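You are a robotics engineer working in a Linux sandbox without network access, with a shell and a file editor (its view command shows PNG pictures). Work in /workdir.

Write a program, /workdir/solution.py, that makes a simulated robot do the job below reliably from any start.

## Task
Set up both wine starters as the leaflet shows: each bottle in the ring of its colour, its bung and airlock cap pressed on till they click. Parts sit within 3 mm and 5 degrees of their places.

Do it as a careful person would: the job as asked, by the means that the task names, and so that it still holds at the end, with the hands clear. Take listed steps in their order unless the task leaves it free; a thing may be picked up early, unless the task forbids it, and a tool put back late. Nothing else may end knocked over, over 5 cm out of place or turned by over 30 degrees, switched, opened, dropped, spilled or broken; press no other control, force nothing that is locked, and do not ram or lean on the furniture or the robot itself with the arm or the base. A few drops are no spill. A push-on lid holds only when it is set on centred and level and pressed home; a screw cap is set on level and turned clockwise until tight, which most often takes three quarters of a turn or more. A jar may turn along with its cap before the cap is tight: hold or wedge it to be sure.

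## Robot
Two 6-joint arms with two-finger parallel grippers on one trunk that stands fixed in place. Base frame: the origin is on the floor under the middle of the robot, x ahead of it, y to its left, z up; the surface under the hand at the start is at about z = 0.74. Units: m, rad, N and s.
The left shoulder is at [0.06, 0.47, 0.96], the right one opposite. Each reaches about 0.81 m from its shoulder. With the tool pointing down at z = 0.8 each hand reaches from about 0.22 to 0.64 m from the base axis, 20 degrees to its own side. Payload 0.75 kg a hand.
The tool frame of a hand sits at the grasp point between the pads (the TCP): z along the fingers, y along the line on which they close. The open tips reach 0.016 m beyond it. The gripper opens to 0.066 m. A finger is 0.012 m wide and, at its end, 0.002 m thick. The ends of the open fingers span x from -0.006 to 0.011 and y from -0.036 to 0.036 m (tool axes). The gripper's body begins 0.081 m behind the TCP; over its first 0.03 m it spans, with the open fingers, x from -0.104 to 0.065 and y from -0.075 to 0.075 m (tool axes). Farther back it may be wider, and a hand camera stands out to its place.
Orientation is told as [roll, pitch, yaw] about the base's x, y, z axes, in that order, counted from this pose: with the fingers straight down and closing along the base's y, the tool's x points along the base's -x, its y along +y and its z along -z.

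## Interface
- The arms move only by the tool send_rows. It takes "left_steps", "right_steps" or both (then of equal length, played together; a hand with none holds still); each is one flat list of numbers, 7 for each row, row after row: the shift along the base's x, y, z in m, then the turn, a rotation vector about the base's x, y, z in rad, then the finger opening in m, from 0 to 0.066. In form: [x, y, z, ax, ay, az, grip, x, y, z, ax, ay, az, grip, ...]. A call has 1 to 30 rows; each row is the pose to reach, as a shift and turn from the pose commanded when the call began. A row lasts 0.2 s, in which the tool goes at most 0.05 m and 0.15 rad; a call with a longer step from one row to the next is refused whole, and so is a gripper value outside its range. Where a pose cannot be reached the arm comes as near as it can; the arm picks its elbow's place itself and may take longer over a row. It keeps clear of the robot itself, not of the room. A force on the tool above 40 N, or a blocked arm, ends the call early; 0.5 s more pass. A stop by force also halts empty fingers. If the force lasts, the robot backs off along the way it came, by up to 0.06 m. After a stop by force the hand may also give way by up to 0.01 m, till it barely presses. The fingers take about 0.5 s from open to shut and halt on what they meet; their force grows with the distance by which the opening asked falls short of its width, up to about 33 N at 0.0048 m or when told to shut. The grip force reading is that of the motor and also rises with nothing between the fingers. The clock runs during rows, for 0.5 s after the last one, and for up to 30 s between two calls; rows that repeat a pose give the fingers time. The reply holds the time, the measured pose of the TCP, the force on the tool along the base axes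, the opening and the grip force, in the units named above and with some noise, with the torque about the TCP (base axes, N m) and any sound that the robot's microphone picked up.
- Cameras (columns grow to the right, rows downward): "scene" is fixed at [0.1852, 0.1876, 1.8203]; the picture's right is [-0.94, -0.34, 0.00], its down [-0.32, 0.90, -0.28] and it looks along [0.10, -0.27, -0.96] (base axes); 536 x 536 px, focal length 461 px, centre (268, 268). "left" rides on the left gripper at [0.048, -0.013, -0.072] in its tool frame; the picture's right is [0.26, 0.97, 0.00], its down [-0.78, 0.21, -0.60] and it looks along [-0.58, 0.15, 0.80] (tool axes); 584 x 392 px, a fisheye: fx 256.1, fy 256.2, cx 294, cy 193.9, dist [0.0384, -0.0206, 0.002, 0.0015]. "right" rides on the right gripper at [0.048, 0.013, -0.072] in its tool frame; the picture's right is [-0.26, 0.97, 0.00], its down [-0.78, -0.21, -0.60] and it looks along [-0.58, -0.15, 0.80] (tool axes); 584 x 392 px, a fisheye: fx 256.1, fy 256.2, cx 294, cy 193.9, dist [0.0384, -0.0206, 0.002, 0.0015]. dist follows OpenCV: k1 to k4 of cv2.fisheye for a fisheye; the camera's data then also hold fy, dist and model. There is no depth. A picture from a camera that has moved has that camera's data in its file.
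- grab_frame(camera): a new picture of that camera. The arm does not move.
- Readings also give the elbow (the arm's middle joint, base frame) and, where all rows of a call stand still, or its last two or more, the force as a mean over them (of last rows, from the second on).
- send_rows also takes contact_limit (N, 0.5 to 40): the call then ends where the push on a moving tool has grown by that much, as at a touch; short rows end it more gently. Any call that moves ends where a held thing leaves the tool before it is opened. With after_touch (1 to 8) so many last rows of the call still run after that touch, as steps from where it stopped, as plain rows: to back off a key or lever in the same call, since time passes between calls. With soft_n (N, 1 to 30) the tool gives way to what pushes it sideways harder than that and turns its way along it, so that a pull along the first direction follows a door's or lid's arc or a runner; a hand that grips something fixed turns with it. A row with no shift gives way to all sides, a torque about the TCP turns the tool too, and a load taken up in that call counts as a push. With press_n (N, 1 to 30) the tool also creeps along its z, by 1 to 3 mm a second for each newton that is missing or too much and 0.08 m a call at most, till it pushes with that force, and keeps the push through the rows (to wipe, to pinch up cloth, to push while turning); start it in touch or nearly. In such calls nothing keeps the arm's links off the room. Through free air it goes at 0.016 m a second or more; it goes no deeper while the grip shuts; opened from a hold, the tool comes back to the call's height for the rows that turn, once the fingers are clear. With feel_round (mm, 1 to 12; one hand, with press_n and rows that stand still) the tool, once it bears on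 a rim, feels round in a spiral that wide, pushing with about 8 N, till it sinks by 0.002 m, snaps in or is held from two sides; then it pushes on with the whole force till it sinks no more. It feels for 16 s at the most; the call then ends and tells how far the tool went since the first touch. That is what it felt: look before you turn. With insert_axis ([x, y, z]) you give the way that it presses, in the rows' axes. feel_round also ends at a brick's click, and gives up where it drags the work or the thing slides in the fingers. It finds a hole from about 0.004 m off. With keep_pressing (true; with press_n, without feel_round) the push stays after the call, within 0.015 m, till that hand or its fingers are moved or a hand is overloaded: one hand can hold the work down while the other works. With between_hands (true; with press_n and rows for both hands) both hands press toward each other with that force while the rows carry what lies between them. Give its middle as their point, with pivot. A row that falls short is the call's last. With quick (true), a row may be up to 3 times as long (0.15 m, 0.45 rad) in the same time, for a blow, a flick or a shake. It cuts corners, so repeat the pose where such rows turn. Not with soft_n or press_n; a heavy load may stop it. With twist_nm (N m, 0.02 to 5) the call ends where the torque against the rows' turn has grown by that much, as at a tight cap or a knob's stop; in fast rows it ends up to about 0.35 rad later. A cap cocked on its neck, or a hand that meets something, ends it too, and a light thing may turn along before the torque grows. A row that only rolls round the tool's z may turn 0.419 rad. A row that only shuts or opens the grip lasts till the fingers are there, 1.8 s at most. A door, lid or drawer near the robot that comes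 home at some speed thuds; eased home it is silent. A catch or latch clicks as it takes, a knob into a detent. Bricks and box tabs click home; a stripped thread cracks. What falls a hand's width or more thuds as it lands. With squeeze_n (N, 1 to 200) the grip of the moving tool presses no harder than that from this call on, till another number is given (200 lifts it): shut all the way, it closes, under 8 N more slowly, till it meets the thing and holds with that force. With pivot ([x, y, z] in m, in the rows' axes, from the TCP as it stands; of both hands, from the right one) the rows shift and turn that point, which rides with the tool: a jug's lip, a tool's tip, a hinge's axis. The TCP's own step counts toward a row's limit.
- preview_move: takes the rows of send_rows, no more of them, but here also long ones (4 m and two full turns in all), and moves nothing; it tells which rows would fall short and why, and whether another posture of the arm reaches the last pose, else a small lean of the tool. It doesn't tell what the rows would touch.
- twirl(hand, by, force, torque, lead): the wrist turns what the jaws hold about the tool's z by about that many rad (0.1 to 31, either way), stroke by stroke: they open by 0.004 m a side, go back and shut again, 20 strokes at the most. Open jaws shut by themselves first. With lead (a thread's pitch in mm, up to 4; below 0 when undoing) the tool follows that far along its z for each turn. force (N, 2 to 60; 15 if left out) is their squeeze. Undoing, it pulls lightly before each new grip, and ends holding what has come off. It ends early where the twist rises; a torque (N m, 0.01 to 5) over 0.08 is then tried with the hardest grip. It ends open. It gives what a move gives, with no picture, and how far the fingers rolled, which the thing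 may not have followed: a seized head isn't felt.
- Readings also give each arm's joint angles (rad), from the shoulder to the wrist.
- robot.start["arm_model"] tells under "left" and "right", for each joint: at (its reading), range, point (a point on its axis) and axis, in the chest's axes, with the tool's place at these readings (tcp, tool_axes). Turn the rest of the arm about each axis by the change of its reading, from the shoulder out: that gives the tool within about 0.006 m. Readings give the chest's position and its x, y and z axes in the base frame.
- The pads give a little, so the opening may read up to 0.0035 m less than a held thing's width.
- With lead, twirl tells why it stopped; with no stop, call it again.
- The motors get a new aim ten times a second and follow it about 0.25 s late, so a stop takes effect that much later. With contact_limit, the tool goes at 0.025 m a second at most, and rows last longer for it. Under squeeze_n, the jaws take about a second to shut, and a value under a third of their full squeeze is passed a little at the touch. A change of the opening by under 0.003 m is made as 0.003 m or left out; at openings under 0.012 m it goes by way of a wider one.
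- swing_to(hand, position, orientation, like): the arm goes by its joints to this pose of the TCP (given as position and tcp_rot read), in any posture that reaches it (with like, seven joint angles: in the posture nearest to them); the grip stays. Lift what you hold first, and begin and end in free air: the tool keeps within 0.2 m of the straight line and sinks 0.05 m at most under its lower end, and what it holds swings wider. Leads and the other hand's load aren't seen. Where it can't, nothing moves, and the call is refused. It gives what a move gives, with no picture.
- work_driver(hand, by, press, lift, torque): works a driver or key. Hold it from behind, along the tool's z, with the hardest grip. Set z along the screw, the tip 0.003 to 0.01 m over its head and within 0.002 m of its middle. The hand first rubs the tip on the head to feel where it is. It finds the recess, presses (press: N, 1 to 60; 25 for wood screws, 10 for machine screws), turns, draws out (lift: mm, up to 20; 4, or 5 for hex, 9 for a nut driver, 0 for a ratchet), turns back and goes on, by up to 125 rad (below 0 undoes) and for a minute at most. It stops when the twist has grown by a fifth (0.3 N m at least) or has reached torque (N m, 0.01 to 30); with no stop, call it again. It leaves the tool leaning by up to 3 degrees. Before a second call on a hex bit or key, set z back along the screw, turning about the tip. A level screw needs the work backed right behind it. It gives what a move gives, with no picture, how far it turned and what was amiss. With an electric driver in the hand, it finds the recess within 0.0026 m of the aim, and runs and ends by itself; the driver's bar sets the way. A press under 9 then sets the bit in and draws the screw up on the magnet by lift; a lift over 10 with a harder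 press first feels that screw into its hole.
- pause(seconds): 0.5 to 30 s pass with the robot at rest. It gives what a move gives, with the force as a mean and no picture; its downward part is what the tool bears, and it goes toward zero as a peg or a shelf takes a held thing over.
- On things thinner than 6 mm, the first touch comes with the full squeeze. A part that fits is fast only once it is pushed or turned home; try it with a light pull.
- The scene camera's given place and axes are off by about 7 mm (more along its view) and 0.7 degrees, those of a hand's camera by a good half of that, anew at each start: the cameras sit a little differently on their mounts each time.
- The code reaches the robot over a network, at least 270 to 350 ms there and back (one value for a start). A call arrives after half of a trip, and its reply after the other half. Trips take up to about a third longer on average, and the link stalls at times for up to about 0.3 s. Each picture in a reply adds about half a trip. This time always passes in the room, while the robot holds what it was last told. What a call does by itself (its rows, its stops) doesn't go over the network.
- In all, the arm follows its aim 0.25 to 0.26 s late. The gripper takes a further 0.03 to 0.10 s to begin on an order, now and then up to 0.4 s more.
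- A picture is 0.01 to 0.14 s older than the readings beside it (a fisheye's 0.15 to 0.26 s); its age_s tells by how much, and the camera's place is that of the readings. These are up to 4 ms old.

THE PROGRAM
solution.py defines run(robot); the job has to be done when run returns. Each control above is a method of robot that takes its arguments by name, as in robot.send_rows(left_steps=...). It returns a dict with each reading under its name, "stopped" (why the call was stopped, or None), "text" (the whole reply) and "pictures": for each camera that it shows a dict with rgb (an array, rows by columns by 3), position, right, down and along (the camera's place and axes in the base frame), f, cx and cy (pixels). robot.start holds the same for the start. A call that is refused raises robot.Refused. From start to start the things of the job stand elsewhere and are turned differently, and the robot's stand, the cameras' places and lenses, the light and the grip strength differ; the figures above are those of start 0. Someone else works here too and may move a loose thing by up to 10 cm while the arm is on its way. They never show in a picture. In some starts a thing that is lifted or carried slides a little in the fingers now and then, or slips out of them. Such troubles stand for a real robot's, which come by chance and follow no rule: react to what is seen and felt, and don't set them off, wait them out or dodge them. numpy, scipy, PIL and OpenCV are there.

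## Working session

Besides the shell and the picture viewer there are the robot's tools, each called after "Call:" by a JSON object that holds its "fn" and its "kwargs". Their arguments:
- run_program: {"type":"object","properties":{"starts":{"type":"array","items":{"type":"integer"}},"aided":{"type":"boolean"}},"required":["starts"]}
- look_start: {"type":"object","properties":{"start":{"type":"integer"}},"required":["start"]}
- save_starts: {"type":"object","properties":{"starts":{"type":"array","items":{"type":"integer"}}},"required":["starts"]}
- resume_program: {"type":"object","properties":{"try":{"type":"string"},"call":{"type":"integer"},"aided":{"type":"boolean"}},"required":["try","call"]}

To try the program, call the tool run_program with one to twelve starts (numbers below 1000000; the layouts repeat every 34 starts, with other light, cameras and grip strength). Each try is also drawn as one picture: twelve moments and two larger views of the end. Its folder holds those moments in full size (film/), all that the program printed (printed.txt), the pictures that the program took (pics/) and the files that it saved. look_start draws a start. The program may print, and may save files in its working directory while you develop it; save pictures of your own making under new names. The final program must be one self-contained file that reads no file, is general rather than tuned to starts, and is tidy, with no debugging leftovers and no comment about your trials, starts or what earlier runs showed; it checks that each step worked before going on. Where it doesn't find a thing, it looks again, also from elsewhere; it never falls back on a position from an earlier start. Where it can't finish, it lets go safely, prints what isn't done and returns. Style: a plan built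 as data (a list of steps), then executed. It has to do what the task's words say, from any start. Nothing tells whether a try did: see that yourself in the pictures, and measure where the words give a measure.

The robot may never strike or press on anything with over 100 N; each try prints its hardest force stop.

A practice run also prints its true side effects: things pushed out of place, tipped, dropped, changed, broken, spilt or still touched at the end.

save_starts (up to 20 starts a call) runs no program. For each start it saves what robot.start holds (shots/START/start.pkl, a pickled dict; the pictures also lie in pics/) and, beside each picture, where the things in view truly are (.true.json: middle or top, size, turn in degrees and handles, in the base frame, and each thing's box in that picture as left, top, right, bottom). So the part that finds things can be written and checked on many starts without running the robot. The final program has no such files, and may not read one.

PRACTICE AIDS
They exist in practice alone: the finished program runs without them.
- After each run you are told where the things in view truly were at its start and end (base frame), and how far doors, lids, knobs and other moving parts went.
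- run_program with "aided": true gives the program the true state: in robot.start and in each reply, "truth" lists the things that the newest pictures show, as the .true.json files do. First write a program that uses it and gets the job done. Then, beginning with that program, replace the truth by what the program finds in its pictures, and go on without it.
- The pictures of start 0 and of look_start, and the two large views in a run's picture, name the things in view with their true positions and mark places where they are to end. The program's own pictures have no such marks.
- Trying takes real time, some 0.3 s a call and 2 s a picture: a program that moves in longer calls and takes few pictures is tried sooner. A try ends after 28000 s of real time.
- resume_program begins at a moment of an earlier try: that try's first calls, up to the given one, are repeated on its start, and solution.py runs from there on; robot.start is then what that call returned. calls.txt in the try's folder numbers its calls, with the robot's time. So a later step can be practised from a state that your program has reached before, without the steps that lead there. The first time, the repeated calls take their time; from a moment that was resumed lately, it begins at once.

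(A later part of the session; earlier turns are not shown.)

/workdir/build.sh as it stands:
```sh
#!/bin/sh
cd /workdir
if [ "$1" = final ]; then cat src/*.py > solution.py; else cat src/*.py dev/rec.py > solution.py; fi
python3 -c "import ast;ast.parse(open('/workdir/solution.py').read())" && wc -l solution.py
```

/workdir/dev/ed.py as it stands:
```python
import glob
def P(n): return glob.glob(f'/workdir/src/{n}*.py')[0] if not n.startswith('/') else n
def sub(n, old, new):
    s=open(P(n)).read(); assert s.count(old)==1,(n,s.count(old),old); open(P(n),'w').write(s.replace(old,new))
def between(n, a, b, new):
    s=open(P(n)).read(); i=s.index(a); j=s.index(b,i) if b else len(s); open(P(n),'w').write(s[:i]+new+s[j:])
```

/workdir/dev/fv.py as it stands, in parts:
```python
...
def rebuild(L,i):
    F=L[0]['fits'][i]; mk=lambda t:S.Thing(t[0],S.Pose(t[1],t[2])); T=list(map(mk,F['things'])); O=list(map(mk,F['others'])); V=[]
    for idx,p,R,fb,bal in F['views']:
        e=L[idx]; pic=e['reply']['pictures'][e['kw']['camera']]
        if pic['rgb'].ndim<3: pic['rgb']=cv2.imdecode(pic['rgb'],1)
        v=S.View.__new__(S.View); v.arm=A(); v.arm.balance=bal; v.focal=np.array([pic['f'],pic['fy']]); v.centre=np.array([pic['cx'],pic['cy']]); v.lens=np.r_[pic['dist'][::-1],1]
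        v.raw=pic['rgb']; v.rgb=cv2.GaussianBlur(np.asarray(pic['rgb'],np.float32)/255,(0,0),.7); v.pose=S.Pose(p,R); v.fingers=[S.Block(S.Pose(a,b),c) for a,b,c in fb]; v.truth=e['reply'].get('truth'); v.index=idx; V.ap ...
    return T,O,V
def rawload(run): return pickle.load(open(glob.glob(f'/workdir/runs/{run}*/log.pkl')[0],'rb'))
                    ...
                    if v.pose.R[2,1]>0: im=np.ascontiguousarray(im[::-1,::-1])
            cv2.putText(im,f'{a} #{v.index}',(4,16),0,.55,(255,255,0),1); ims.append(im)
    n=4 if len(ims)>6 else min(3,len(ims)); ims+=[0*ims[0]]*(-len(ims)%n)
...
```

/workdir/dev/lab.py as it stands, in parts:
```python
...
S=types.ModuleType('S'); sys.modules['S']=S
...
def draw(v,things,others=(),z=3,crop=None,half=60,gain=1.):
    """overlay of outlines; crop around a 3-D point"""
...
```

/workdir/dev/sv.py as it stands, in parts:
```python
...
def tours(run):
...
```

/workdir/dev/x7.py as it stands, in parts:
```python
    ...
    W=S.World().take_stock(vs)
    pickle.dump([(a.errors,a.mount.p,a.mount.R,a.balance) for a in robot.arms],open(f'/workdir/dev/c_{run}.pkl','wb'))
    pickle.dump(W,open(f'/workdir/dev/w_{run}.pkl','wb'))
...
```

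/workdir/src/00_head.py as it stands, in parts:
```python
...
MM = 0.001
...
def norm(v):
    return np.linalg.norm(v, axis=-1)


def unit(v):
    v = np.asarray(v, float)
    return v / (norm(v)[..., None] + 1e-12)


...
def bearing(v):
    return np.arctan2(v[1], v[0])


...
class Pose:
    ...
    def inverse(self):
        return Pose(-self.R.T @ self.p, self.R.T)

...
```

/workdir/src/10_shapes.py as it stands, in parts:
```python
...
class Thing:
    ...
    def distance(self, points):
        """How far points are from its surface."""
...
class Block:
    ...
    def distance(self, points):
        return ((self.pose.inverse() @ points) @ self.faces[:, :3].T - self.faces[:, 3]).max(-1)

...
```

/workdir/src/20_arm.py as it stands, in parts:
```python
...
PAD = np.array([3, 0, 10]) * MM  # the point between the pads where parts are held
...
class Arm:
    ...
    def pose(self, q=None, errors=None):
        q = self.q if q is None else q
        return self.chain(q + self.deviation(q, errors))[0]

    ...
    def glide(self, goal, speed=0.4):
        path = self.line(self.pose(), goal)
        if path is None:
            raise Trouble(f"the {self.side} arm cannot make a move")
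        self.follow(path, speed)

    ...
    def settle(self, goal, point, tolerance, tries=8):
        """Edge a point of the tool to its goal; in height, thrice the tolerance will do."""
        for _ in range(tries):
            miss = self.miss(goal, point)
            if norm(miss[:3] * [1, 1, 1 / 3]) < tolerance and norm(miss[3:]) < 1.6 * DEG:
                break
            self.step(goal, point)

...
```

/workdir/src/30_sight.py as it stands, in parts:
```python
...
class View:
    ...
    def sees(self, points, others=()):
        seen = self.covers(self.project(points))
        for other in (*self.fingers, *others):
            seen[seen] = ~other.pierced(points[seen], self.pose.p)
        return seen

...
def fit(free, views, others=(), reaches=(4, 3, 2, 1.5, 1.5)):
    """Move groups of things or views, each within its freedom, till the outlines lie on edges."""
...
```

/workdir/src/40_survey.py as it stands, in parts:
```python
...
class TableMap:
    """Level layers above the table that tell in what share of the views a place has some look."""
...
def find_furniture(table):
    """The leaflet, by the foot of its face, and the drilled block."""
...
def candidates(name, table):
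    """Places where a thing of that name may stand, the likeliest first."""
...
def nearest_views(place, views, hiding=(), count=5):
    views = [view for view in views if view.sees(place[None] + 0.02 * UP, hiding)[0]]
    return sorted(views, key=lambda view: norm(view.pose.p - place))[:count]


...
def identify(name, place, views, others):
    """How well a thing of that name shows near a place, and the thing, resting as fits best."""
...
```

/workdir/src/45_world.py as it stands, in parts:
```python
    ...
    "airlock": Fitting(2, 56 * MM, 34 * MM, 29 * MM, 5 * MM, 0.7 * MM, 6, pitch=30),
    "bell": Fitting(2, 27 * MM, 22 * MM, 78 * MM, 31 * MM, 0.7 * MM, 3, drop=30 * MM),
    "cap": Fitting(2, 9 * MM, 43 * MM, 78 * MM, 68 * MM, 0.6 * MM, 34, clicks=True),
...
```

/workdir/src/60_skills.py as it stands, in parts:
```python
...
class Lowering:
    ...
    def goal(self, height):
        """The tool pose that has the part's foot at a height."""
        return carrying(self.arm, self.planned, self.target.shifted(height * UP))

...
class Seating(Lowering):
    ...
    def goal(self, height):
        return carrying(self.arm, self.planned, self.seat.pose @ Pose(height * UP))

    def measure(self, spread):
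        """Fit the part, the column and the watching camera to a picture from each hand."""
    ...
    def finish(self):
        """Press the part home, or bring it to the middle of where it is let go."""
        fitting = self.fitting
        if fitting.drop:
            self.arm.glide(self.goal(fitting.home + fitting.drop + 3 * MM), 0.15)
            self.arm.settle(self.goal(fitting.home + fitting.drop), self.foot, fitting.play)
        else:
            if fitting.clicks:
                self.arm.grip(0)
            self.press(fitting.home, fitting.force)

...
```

View /workdir/v/m.png

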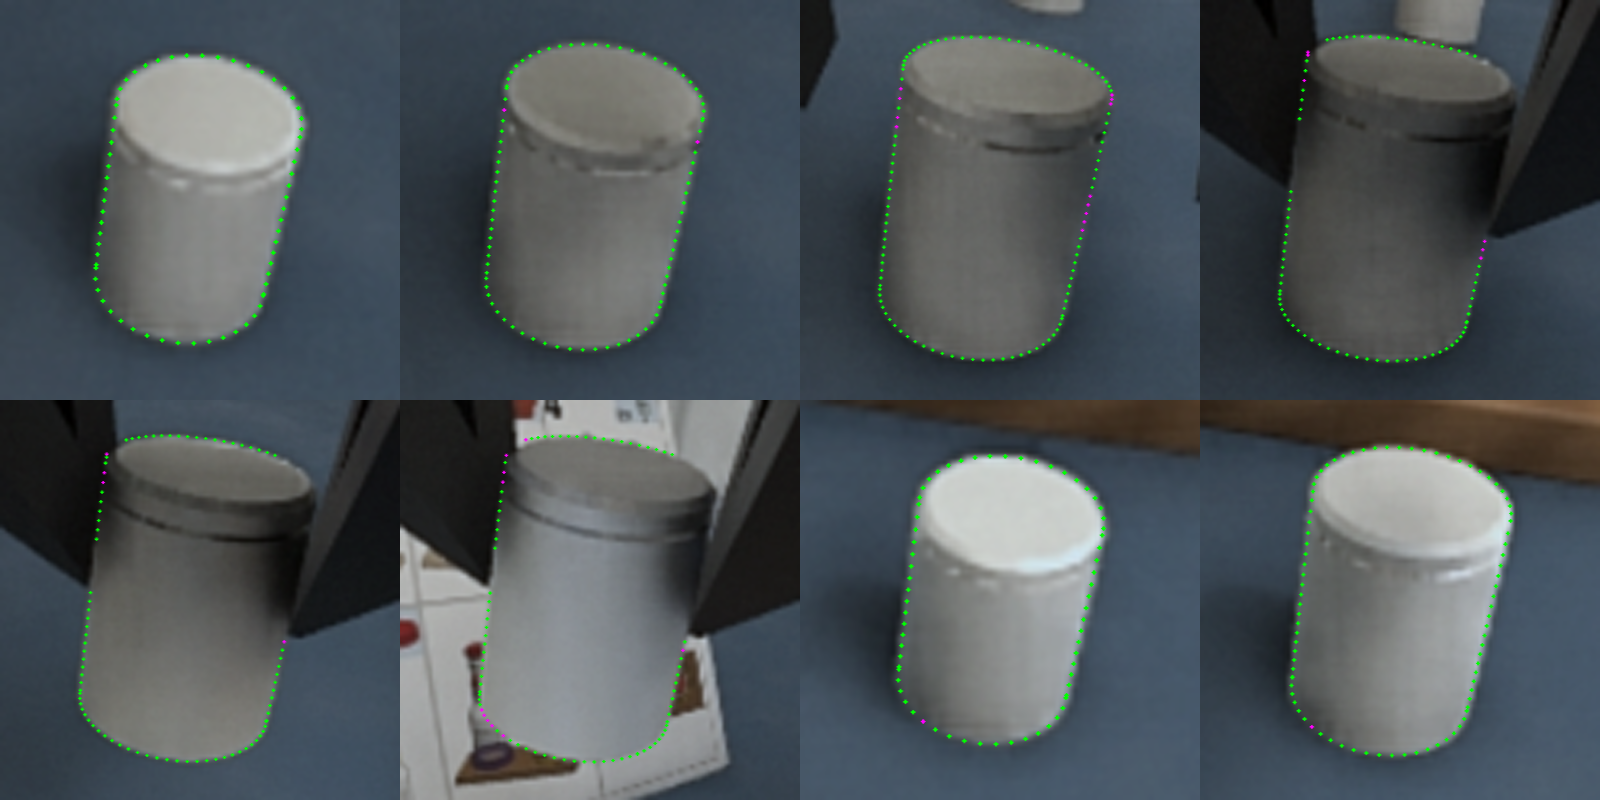

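```bash
cd /workdir/dev && cat > /tmp/e.py <<'EOF'
import sys; sys.path.insert(0,'/workdir/dev')
from ed import *
sub('60','''            self.arm.glide(self.goal(fitting.home + fitting.drop + 3 * MM), 0.15)
            self.arm.settle(self.goal(fitting.home + fitting.drop), self.foot, fitting.play)
''','''            height = fitting.home + fitting.drop + fitting.grip - (self.arm.held.pose.inverse() @ PAD)[2]
            self.arm.glide(self.goal(height + 3 * MM), 0.15)
            self.measure(1.5 * MM)
            self.arm.settle(self.goal(height), self.foot, fitting.play)
''')
sub('45','31 * MM, 0.7 * MM, 3, drop=30 * MM','34 * MM, 0.7 * MM, 3, drop=28 * MM')
EOF
python3 /tmp/e.py; ../build.sh
```

```text
1878 solution.py
```

Call:
{"fn": "run_program", "kwargs": {"starts": [2,0,1], "aided": true}}

```text
start 2: the program ran to its end; ended at 2792 s after 1439 calls; force stops 0; side effects: none; picture: runs/019_start2/film.png
truly, at the start (base frame, m): bottle board middle [0.45, -0.039, 0.756], turned -90.0 degrees; plum starter bottle middle [0.576, -0.048, 0.819], turned -46.0 degrees; airlock middle [0.384, -0.244, 0.779], turned -25.0 degrees; airlock bell middle [0.295, -0.277, 0.755], turned -5.0 degrees; apple starter bottle middle [0.414, 0.367, 0.819], turned -13.0 degrees; airlock middle [0.236, -0.252, 0.779], turned 113.0 degrees; airlock bell middle [0.277, -0.144, 0.755], turned 39.0 degrees; bored bung middle [0.603, 0.137, 0.754], turned -8.0 degrees; airlock cap middle [0.396, -0.359, 0.746], turned 20.0 degrees; bored bung middle [0.29, 0.129, 0.754], turned 67.0 degrees; airlock cap middle [0.41, -0.446, 0.746], turned 136.0 degrees; drilled block middle [0.485, -0.325, 0.754], turned -90.0 degrees
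truly, at the end (base frame, m): bottle board middle [0.449, -0.038, 0.756], turned -90.0 degrees; plum starter bottle middle [0.452, 0.032, 0.833], turned -36.0 degrees; airlock middle [0.453, 0.032, 0.94], turned -121.0 degrees; airlock bell middle [0.455, 0.034, 0.981], turned -107.0 degrees; apple starter bottle middle [0.452, -0.108, 0.833], turned 47.0 degrees; airlock middle [0.452, -0.108, 0.94], turned 3.0 degrees; airlock bell middle [0.451, 0.034, 0.951], turned 82.0 degrees; bored bung middle [0.452, 0.032, 0.911], turned 1.0 degrees; airlock cap middle [0.396, -0.359, 0.746], turned 20.0 degrees; bored bung middle [0.452, -0.108, 0.911], turned 26.0 degrees; airlock cap middle [0.41, -0.446, 0.746], turned 136.0 degrees; drilled block middle [0.485, -0.325, 0.754], turned -90.0 degrees
Trouble with the apple bottle at the yellow ring: the apple bottle does not sit right on the yellow ring
Trouble with the bell at the purple ring: the bell does not sit right on the airlock
Trouble with the bell at the purple ring: the bell does not sit right on the airlock
Trouble with the bell at the purple ring: no bell is in sight and in reach
Trouble with the bell at the purple ring: no bell is in sight and in reach
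Trouble with the bung at the purple ring: no bung is in sight and in reach
Trouble with the bung at the purple ring: no bung is in sight and in reach
Trouble with the bung at the purple ring: no bung is in sight and in reach
Trouble with the bung at the purple ring: no bung is in sight and in reach
Trouble with the bung at the purple ring: no bung is in sight and in reach
Trouble with the bung at the purple ring: no bung is in sight and in reach
Trouble with the bung at the purple ring: no bung is in sight and in reach
Trouble with the bung at the purple ring: no bung is in sight and in reach
Not done: bung at the purple ring; bung at the yellow ring; airlock at the purple ring; airlock at the yellow ring; bell at the purple ring; bell at the yellow ring; cap at the purple ring; cap at the yellow ring

start 0: the program ran to its end; ended at 1802 s after 975 calls; force stops 0; side effects: none; picture: runs/019_start0/film.png
truly, at the start (base frame, m): bottle board middle [0.399, -0.058, 0.756], turned 28.0 degrees; plum starter bottle middle [0.449, 0.349, 0.819], turned 39.0 degrees; airlock middle [0.286, -0.234, 0.779], turned -111.0 degrees; airlock bell middle [0.464, 0.117, 0.755], turned 177.0 degrees; apple starter bottle middle [0.409, 0.231, 0.819], turned -175.0 degrees; airlock middle [0.464, -0.456, 0.758], turned 16.0 degrees; airlock bell middle [0.345, -0.317, 0.755], turned -178.0 degrees; bored bung middle [0.233, 0.11, 0.754], turned 120.0 degrees; airlock cap middle [0.269, -0.4, 0.746], turned -110.0 degrees; bored bung middle [0.606, 0.184, 0.754], turned 100.0 degrees; airlock cap middle [0.625, -0.126, 0.746], turned 101.0 degrees; drilled block middle [0.45, -0.309, 0.754], turned -76.0 degrees
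truly, at the end (base frame, m): bottle board middle [0.399, -0.059, 0.756], turned 28.0 degrees; plum starter bottle middle [0.335, -0.088, 0.833], turned -11.0 degrees; airlock middle [0.436, 0.111, 0.758], turned -171.0 degrees; airlock bell middle [0.351, 0.13, 0.751], turned -84.0 degrees; apple starter bottle middle [0.459, -0.022, 0.833], turned 172.0 degrees; airlock middle [0.334, -0.088, 0.94], turned 103.0 degrees; airlock bell middle [0.335, -0.088, 0.951], turned -58.0 degrees; bored bung middle [0.335, -0.088, 0.911], turned -110.0 degrees; airlock cap middle [0.269, -0.4, 0.746], turned -110.0 degrees; bored bung middle [0.459, -0.022, 0.911], turned 94.0 degrees; airlock cap middle [0.625, -0.126, 0.746], turned 101.0 degrees; drilled block middle [0.45, -0.309, 0.754], turned -76.0 degrees
Trouble with the bell at the yellow ring: the bell does not sit right on the airlock
Trouble with the airlock at the yellow ring: no airlock is in sight and in reach
Trouble with the airlock at the yellow ring: the airlock does not sit right on the bung
Trouble with the airlock at the yellow ring: no airlock is in sight and in reach
Trouble with the airlock at the yellow ring: no airlock is in sight and in reach
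Trouble with the airlock at the yellow ring: no airlock is in sight and in reach
Trouble with the airlock at the yellow ring: no airlock is in sight and in reach
Trouble with the airlock at the yellow ring: no airlock is in sight and in reach
Trouble with the airlock at the yellow ring: no airlock is in sight and in reach
Not done: airlock at the yellow ring; bell at the yellow ring; cap at the purple ring; cap at the yellow ring

start 1: the program ran to its end; ended at 2566 s after 1233 calls; force stops 0; side effects: none; picture: runs/019_start1/film.png
truly, at the start (base frame, m): bottle board middle [0.515, -0.031, 0.756], turned -110.0 degrees; plum starter bottle middle [0.42, 0.267, 0.819], turned -11.0 degrees; airlock middle [0.402, -0.28, 0.779], turned 32.0 degrees; airlock bell middle [0.286, -0.017, 0.755], turned 49.0 degrees; apple starter bottle middle [0.498, 0.403, 0.819], turned 25.0 degrees; airlock middle [0.238, -0.406, 0.779], turned 42.0 degrees; airlock bell middle [0.267, -0.077, 0.755], turned 79.0 degrees; bored bung middle [0.435, 0.169, 0.754], turned -88.0 degrees; airlock cap middle [0.253, -0.144, 0.746], turned 91.0 degrees; bored bung middle [0.328, 0.206, 0.754], turned 88.0 degrees; airlock cap middle [0.633, -0.305, 0.746], turned 149.0 degrees; drilled block middle [0.485, -0.275, 0.754], turned -90.0 degrees
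truly, at the end (base frame, m): bottle board middle [0.514, -0.032, 0.756], turned -110.0 degrees; plum starter bottle middle [0.54, 0.032, 0.833], turned -52.0 degrees; airlock middle [0.54, 0.031, 0.94], turned -37.0 degrees; airlock bell middle [0.54, 0.03, 0.951], turned 147.0 degrees; apple starter bottle middle [0.493, -0.1, 0.833], turned 85.0 degrees; airlock middle [0.493, -0.1, 0.94], turned -58.0 degrees; airlock bell middle [0.267, -0.077, 0.755], turned 79.0 degrees; bored bung middle [0.493, -0.1, 0.911], turned -19.0 degrees; airlock cap middle [0.253, -0.144, 0.746], turned 91.0 degrees; bored bung middle [0.54, 0.032, 0.911], turned -143.0 degrees; airlock cap middle [0.633, -0.305, 0.746], turned 149.0 degrees
Trouble with the apple bottle at the yellow ring: the apple bottle does not sit right on the yellow ring
Trouble with the bung at the yellow ring: the bung is not where it was
Trouble with the bell at the purple ring: the bell does not sit right on the airlock
Trouble with the bung at the purple ring: no bung is in sight and in reach
Trouble with the bung at the purple ring: no bung is in sight and in reach
Trouble with the bung at the purple ring: no bung is in sight and in reach
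Trouble with the bung at the purple ring: no bung is in sight and in reach
Trouble with the bung at the purple ring: no bung is in sight and in reach
Trouble with the bung at the purple ring: no bung is in sight and in reach
Trouble with the bung at the purple ring: no bung is in sight and in reach
Trouble with the bung at the purple ring: no bung is in sight and in reach
Not done: bung at the purple ring; bung at the yellow ring; airlock at the purple ring; airlock at the yellow ring; bell at the purple ring; bell at the yellow ring; cap at the purple ring; cap at the yellow ring
```

```bash
cd /workdir; for s in 2 0 1; do echo == $s; grep -B1 'home?\|TROUBLE' runs/019_start$s/trace.txt | grep -v '^--\|withdraw\|stock\|choose' | cut -c1-150 | head -34; done; grep 'stock' runs/019_start2/trace.txt | head -7 | cut -c1-330
```

```text
== 2
[105 180s]     fit 8 plum bottle:2.2/1.9 purple ring:0.9/1.9
[105 180s]   home? plum bottle [-0.8 -0.3 -1.9] tilt0.5
[158 277s]     fit 17 apple bottle:2.3/2.1 yellow ring:0.0/1.7
[158 277s]   home? apple bottle [ 2.6  0.5 -2.8] tilt0.6
[158 277s] TROUBLE in inspect : the apple bottle does not sit right on the yellow ring
[210 379s]   home? apple bottle [ 0.1 -0.  -2. ] tilt0.7
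[264 464s]     fit 26 bung:1.8/1.9 plum bottle:1.9/2.4
[264 464s]   home? bung [-0.3 -0.   0.6] tilt0.2
[318 556s]     fit 35 bung:1.8/1.9 apple bottle:2.4/2.5
[318 556s]   home? bung [-0.3 -0.3  0.2] tilt1.6
[378 655s]     fit 44 airlock:1.8/1.0 plum bottle:2.2/2.5 bung:0.9/1.8
[378 655s]   home? airlock [0.4 0.3 0.3] tilt0.3
[430 745s]     fit 53 airlock:1.5/0.9 apple bottle:2.1/0.3 bung:1.0/0.4
[430 745s]   home? airlock [0.8 0.9 0.7] tilt1.0
[488 846s]     fit 63 bell:0.4/0.5 plum bottle:1.9/2.3 bung:0.7/1.0 airlock:2.0/1.7
[488 846s] TROUBLE in inspect : the bell does not sit right on the airlock
[598 1047s]     fit 73 bell:0.3/0.5 plum bottle:0.1/2.4 bung:0.2/0.8 airlock:1.8/1.3
[598 1047s] TROUBLE in inspect : the bell does not sit right on the airlock
== 0
[104 183s]     fit 8 plum bottle:1.8/2.0 purple ring:1.9/1.8
[104 183s]   home? plum bottle [ 0.8  0.9 -1.7] tilt0.6
[151 256s]     fit 17 apple bottle:2.1/2.2 yellow ring:1.8/1.7
[151 256s]   home? apple bottle [-0.5 -0.3 -1.9] tilt0.2
[206 349s]     fit 26 bung:1.7/1.9 plum bottle:1.9/1.9
[206 349s]   home? bung [-0.2  0.2  0.1] tilt0.3
[256 427s]     fit 35 bung:1.6/1.9 apple bottle:2.5/2.4
[256 427s]   home? bung [-0.3  0.1  0.3] tilt1.2
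[314 526s]     fit 44 airlock:1.3/1.3 plum bottle:2.4/2.4 bung:0.8/1.3
[314 526s]   home? airlock [ 0.  -0.5  1.9] tilt0.3
[377 630s]     fit 53 airlock:1.8/1.0 apple bottle:1.7/2.5 bung:1.1/1.9
[377 630s]   home? airlock [ 0.4 -0.  -0.8] tilt1.1
[428 718s]     fit 63 bell:0.9/0.6 plum bottle:2.3/2.4 bung:0.8/0.8 airlock:2.0/2.1
[428 718s]   home? bell [0.6 0.1 1.2] tilt0.8
[488 820s]     fit 73 bell:0.3/0.1 apple bottle:2.3/2.2 bung:0.2/2.0 airlock:0.4/0.1
[488 820s] TROUBLE in inspect : the bell does not sit right on the airlock
[677 1200s]     fit 82 airlock:0.2/0.6 apple bottle:0.0/2.3 bung:1.1/2.0
[677 1200s] TROUBLE in inspect : the airlock does not sit right on the bung
== 1
[101 174s]     fit 8 plum bottle:1.7/1.6 purple ring:1.9/1.8
[101 174s]   home? plum bottle [-0.7  0.5 -1.5] tilt0.0
[154 266s]     fit 17 apple bottle:1.9/2.0 yellow ring:0.0/1.7
[154 266s]   home? apple bottle [ 1.   2.4 -3. ] tilt0.4
[154 266s] TROUBLE in inspect : the apple bottle does not sit right on the yellow ring
[200 354s]   home? apple bottle [ 0.5 -0.5 -0.9] tilt0.8
[254 449s]     fit 26 bung:1.8/2.0 plum bottle:1.7/2.3
[254 449s]   home? bung [-0.3  0.1  0.5] tilt1.3
[259 464s]     fit 27 bung:0.0
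[259 464s] TROUBLE in find_again : the bung is not where it was
[359 644s]     fit 36 bung:1.9/1.9 apple bottle:2.4/2.2
[359 644s]   home? bung [-0.2  0.   0.5] tilt0.8
[416 744s]     fit 45 airlock:1.4/0.5 plum bottle:2.3/2.0 bung:1.2/1.2
[416 744s]   home? airlock [-0.2 -0.2  1.9] tilt1.2
[473 839s]     fit 54 airlock:1.4/0.8 apple bottle:2.0/2.2 bung:0.9/1.7
[473 839s]   home? airlock [1.  0.5 1. ] tilt0.4
[536 946s]     fit 64 bell:0.3/0.5 plum bottle:1.4/2.2 bung:1.1/1.1 airlock:1.0/1.8
[536 946s] TROUBLE in inspect : the bell does not sit right on the airlock
[54 96s] stock purple ring[451,34,754] yellow ring[451,-106,754] plum bottle[573,-45,739] apple bottle[408,371,742] bung[599,140,739] bung[286,131,740] airlock[234,-250,739] airlock[381,-243,740] bell[293,-275,740] bell[275,-142,740] cap[409,-443,740] cap[394,-356,741]
[210 379s] stock purple ring[449,35,754] plum bottle[448,35,754] yellow ring[450,-105,755] apple bottle[449,-106,753] bung[286,131,740] bung[599,141,739] airlock[234,-250,739] airlock[382,-242,739] bell[275,-142,740] bell[293,-274,740] cap[409,-443,740] cap[394,-356,741]
[537 939s] stock purple ring[449,34,754] plum bottle[449,33,753] bung[448,34,895] airlock[448,34,900] yellow ring[450,-105,755] apple bottle[450,-105,752] bung[449,-105,894] airlock[449,-105,899] bell[293,-274,739] bell[692,80,751]z-0.04 cap[409,-443,740] cap[394,-355,740]
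[700 1244s] stock purple ring[449,34,755] plum bottle[449,33,753] bung[448,33,895] airlock[448,33,900] yellow ring[450,-106,757] apple bottle[450,-105,753] bung[450,-105,895] airlock[450,-105,900] bell[694,81,749]z0.14 bell[709,-78,756]z-0.11 cap[394,-356,740] cap[409,-443,741]
[744 1337s] stock purple ring[450,35,754] plum bottle[449,34,753] bung[448,34,895] airlock[448,34,900] yellow ring[451,-105,754] apple bottle[450,-106,753] bung[450,-106,895] airlock[450,-106,900] bell[692,80,750]z-0.01 bell[689,-29,753]z-0.09 cap[394,-356,740] cap[410,-443,740]
[829 1508s] stock purple ring[449,35,754] plum bottle[449,33,753] yellow ring[450,-105,755] apple bottle[450,-105,753] bung[449,-105,895] airlock[449,-105,900] bell[693,78,749]z0.10 cap[394,-356,740] cap[409,-443,740]
[905 1674s] stock purple ring[449,34,754] plum bottle[449,33,753] yellow ring[450,-105,755] apple bottle[450,-105,752] cap[394,-356,740] cap[410,-443,740]
```

```bash
cd /workdir/dev && grep -v 'before\|step miss' ../runs/019_start0/trace.txt | awk '/PICK bell/{f++} f==2' | cut -c1-170 | head -42; cat > fv2.py <<'EOF'
"""fv2.py run:fit[p] ... : tiles centred on the first thing, half-size in mm by env H"""
from fv import *
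import os
H=float(os.environ.get('H',50))*1e-3; ims=[]; cache={}
for a in sys.argv[1:]:
    run,f=a.split(':')
    if run not in cache: cache={run:rawload(run)}
    L=cache[run]; T,O,V=rebuild(L,int(f.strip('p')))
    for v in V:
        c=T[0].middle; half=int(np.clip(H/S.norm(c-v.pose.p)*256,20,190))
        im=cv2.resize(draw(v,[] if 'p' in f else T,[t for t in O+T if not(T[0].name=='bell' and t.name=='airlock')],z=200/half,crop=c,half=half),(400,400))
        if v.pose.R[2,1]>0: im=np.ascontiguousarray(im[::-1,::-1])
        cv2.putText(im,f'{a} #{v.index}',(4,16),0,.5,(255,255,0),1); ims.append(im)
n=4 if len(ims)>3 else len(ims); ims+=[0*ims[0]]*(-len(ims)%n)
cv2.imwrite('/workdir/v/m.png',np.vstack([np.hstack(ims[i:i+n]) for i in range(0,len(ims),n)]))
EOF
python3 fv2.py 019_start2:63p 019_start2:63 019_start1:64p 019_start0:63p 019_start0:72p 019_start0:73p
```

```text
[429 724s] PICK bell left cost 0.3 pitch 35 [465.8 112.2 739.9]
[434 737s]     fit 64 bell:1.8
[434 737s]   found [467.1 111.1 739.8] tilt0.2
[437 741s]     fit 65 bell:1.8
[437 741s]   found [467.6 111.2 740. ] tilt0.1
[440 745s]     fit 66 bell:1.5
[440 745s]   found [467.5 111.1 740.1] tilt0.3
[451 760s]     fit 67 bell:1.7
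[451 760s]   hold pad-on-part h27.8 r1.3 tilt1.4 gap21.6
[454 764s]     fit 68 bell:1.7
[454 764s]   hold pad-on-part h27.7 r1.6 tilt1.8 gap21.6
[454 764s]   seat
[456 775s]   watch
[457 780s]   approach
[460 781s]     fit 69 bell:1.2/0.5 apple bottle:0.0/2.1 bung:0.2/1.5 airlock:1.5/1.9
[460 781s]   measure [ -6.9   3.4 110.4] ang1.7 pad-on-part h26.3 r3.2 tilt2.1 gap21.6 seat tilt1.3 offset [-5.5 -1.6  0.4]
[464 786s]     fit 70 bell:0.9/1.5 apple bottle:0.0/2.2 bung:0.1/1.8 airlock:1.4/1.7
[464 786s]   measure [ 3.7 -4.5 83.8] ang2.8 pad-on-part h30.3 r1.0 tilt2.3 gap21.6 seat tilt1.3 offset [-4.9 -1.5  1.9]
[464 786s]   enter
[465 788s]       step [-0.3 -0.6 80.9] ang1.5 load 0 fz 2 gap 21.6
[468 790s]     fit 71 bell:0.8/1.5 apple bottle:0.1/2.4 bung:0.2/1.7 airlock:1.5/1.5
[468 790s]   measure [-0.6  0.2 81.1] ang0.5 pad-on-part h29.4 r1.2 tilt1.7 gap21.6 seat tilt1.3 offset [-4.7 -1.5  1.7]
[469 792s]       step [-0.5  1.1 76.9] ang0.5 load 0 fz 2 gap 21.6
[470 794s]       step [-1.6 -0.5 73.8] ang0.7 load 0 fz -3 gap 21.6
[470 794s]   finish
[474 797s]     fit 72 bell:0.7/0.2 apple bottle:1.6/2.3 bung:0.3/2.0 airlock:1.4/1.6
[474 797s]   measure [ 2.9 -0.9 69.2] ang0.5 pad-on-part h21.9 r4.0 tilt1.2 gap21.6 seat tilt1.4 offset [-5.2 -2.7  2.7]
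[475 800s]       step [ 0.4 -0.5 62.3] ang0.5 load 0 fz 1 gap 21.6
[476 801s]       step [ 0.4 -0.6 62.3] ang0.5 load 0 fz 4 gap 21.6
[477 802s]       step [ 1.  -1.3 62.3] ang0.3 load 0 fz 6 gap 21.6
[478 803s]       step [ 0.8 -0.9 62.1] ang0.3 load 0 fz 3 gap 21.6
[479 805s]       step [ 0.7 -0.9 62.1] ang0.3 load 0 fz 3 gap 21.6
[480 806s]       step [ 0.9 -1.  62. ] ang0.2 load 0 fz 7 gap 21.6
[481 807s]       step [ 0.8 -0.6 61.8] ang0.2 load 0 fz 8 gap 21.6
[482 808s]       step [ 0.3 -0.  61.8] ang0.3 load 0 fz 4 gap 21.6
[482 808s]   let_go
[488 820s]     fit 73 bell:0.3/0.1 apple bottle:2.3/2.2 bung:0.2/2.0 airlock:0.4/0.1
[488 820s] TROUBLE in inspect : the bell does not sit right on the airlock
[488 820s] survey
[488 820s]   withdraw
[490 831s]   tour
[507 869s]    !! {'heard': 'thud'}
```

View /workdir/v/m.png

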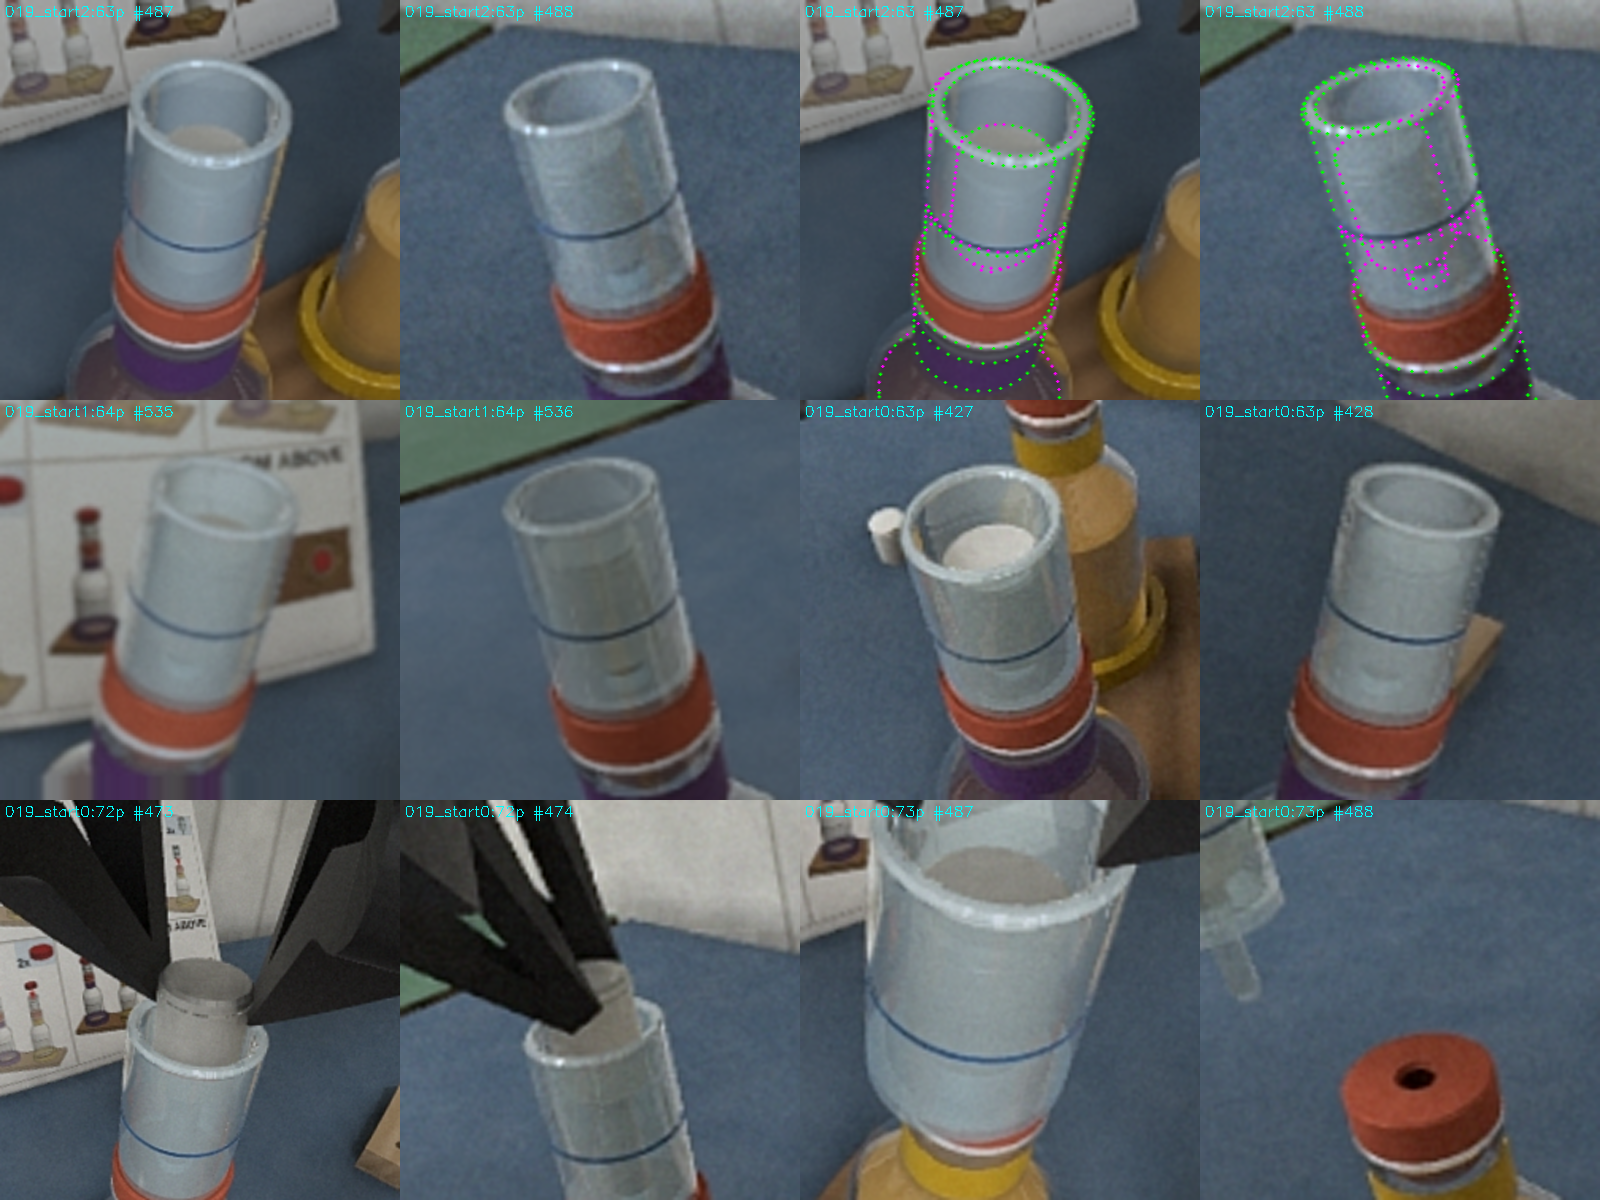

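```bash
cd /workdir/dev && cat > x13.py <<'EOF'
from sv import *
robot,TT=tours('019_start2'); ims=[]
V=TT[2]+TT[3]
for p in([.449,.034,.978],[.449,-.105,.978]):
    p=np.array(p); vs=sorted([v for v in V if v.sees(p[None])[0]],key=lambda v:S.unit(p-v.pose.p)[2])[:5]
    for v in vs:
        im=cv2.resize(draw(v,[],z=4,crop=p,half=45),(300,300)); cv2.putText(im,f'{np.degrees(np.arcsin(-S.unit(p-v.pose.p)[2])):.0f}',(4,16),0,.5,(255,255,0),1); ims.append(im)
V=TT[2]; table=S.TableMap(V); F=S.find_furniture(table); print([(f.pose.p,np.degrees(S.bearing(f.pose.R[:,0]))) for f in F])
for p in S.candidates('bell',table):
    near=S.nearest_views(p,V,F); s,t=S.identify('bell',p,near,[]); print(p*1e3,len(near),round(s*.56,2),[round(float(f.distance(p+.03*S.UP)),3) for f in F])
    if s>1 and p[0]>.6 and len(ims)<15: ims+=[cv2.resize(draw(v,[t],z=4,crop=t.middle,half=45),(300,300)) for v in near[:3]]
ims=(ims+[0*ims[0]]*5)[:15]
cv2.imwrite('/workdir/v/m.png',np.vstack([np.hstack(ims[i:i+5]) for i in(0,5,10)]))
EOF
python3 x13.py
```

```text
[(array([ 0.69, -0.1 ,  0.74]), np.float64(0.0)), (array([ 0.48, -0.32,  0.74]), np.float64(0.0))]
[ 293. -272.  740.] 5 0.93 [0.38, 0.161]
[ 683. -299.  740.] 5 0.5 [0.013, 0.173]
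[686.  97. 740.] 5 0.65 [0.01, 0.357]
[683. -56. 740.] 5 0.54 [0.013, 0.204]
[ 686. -155.  740.] 5 0.5 [0.01, 0.176]
[686. -23. 740.] 5 0.59 [0.01, 0.237]
```

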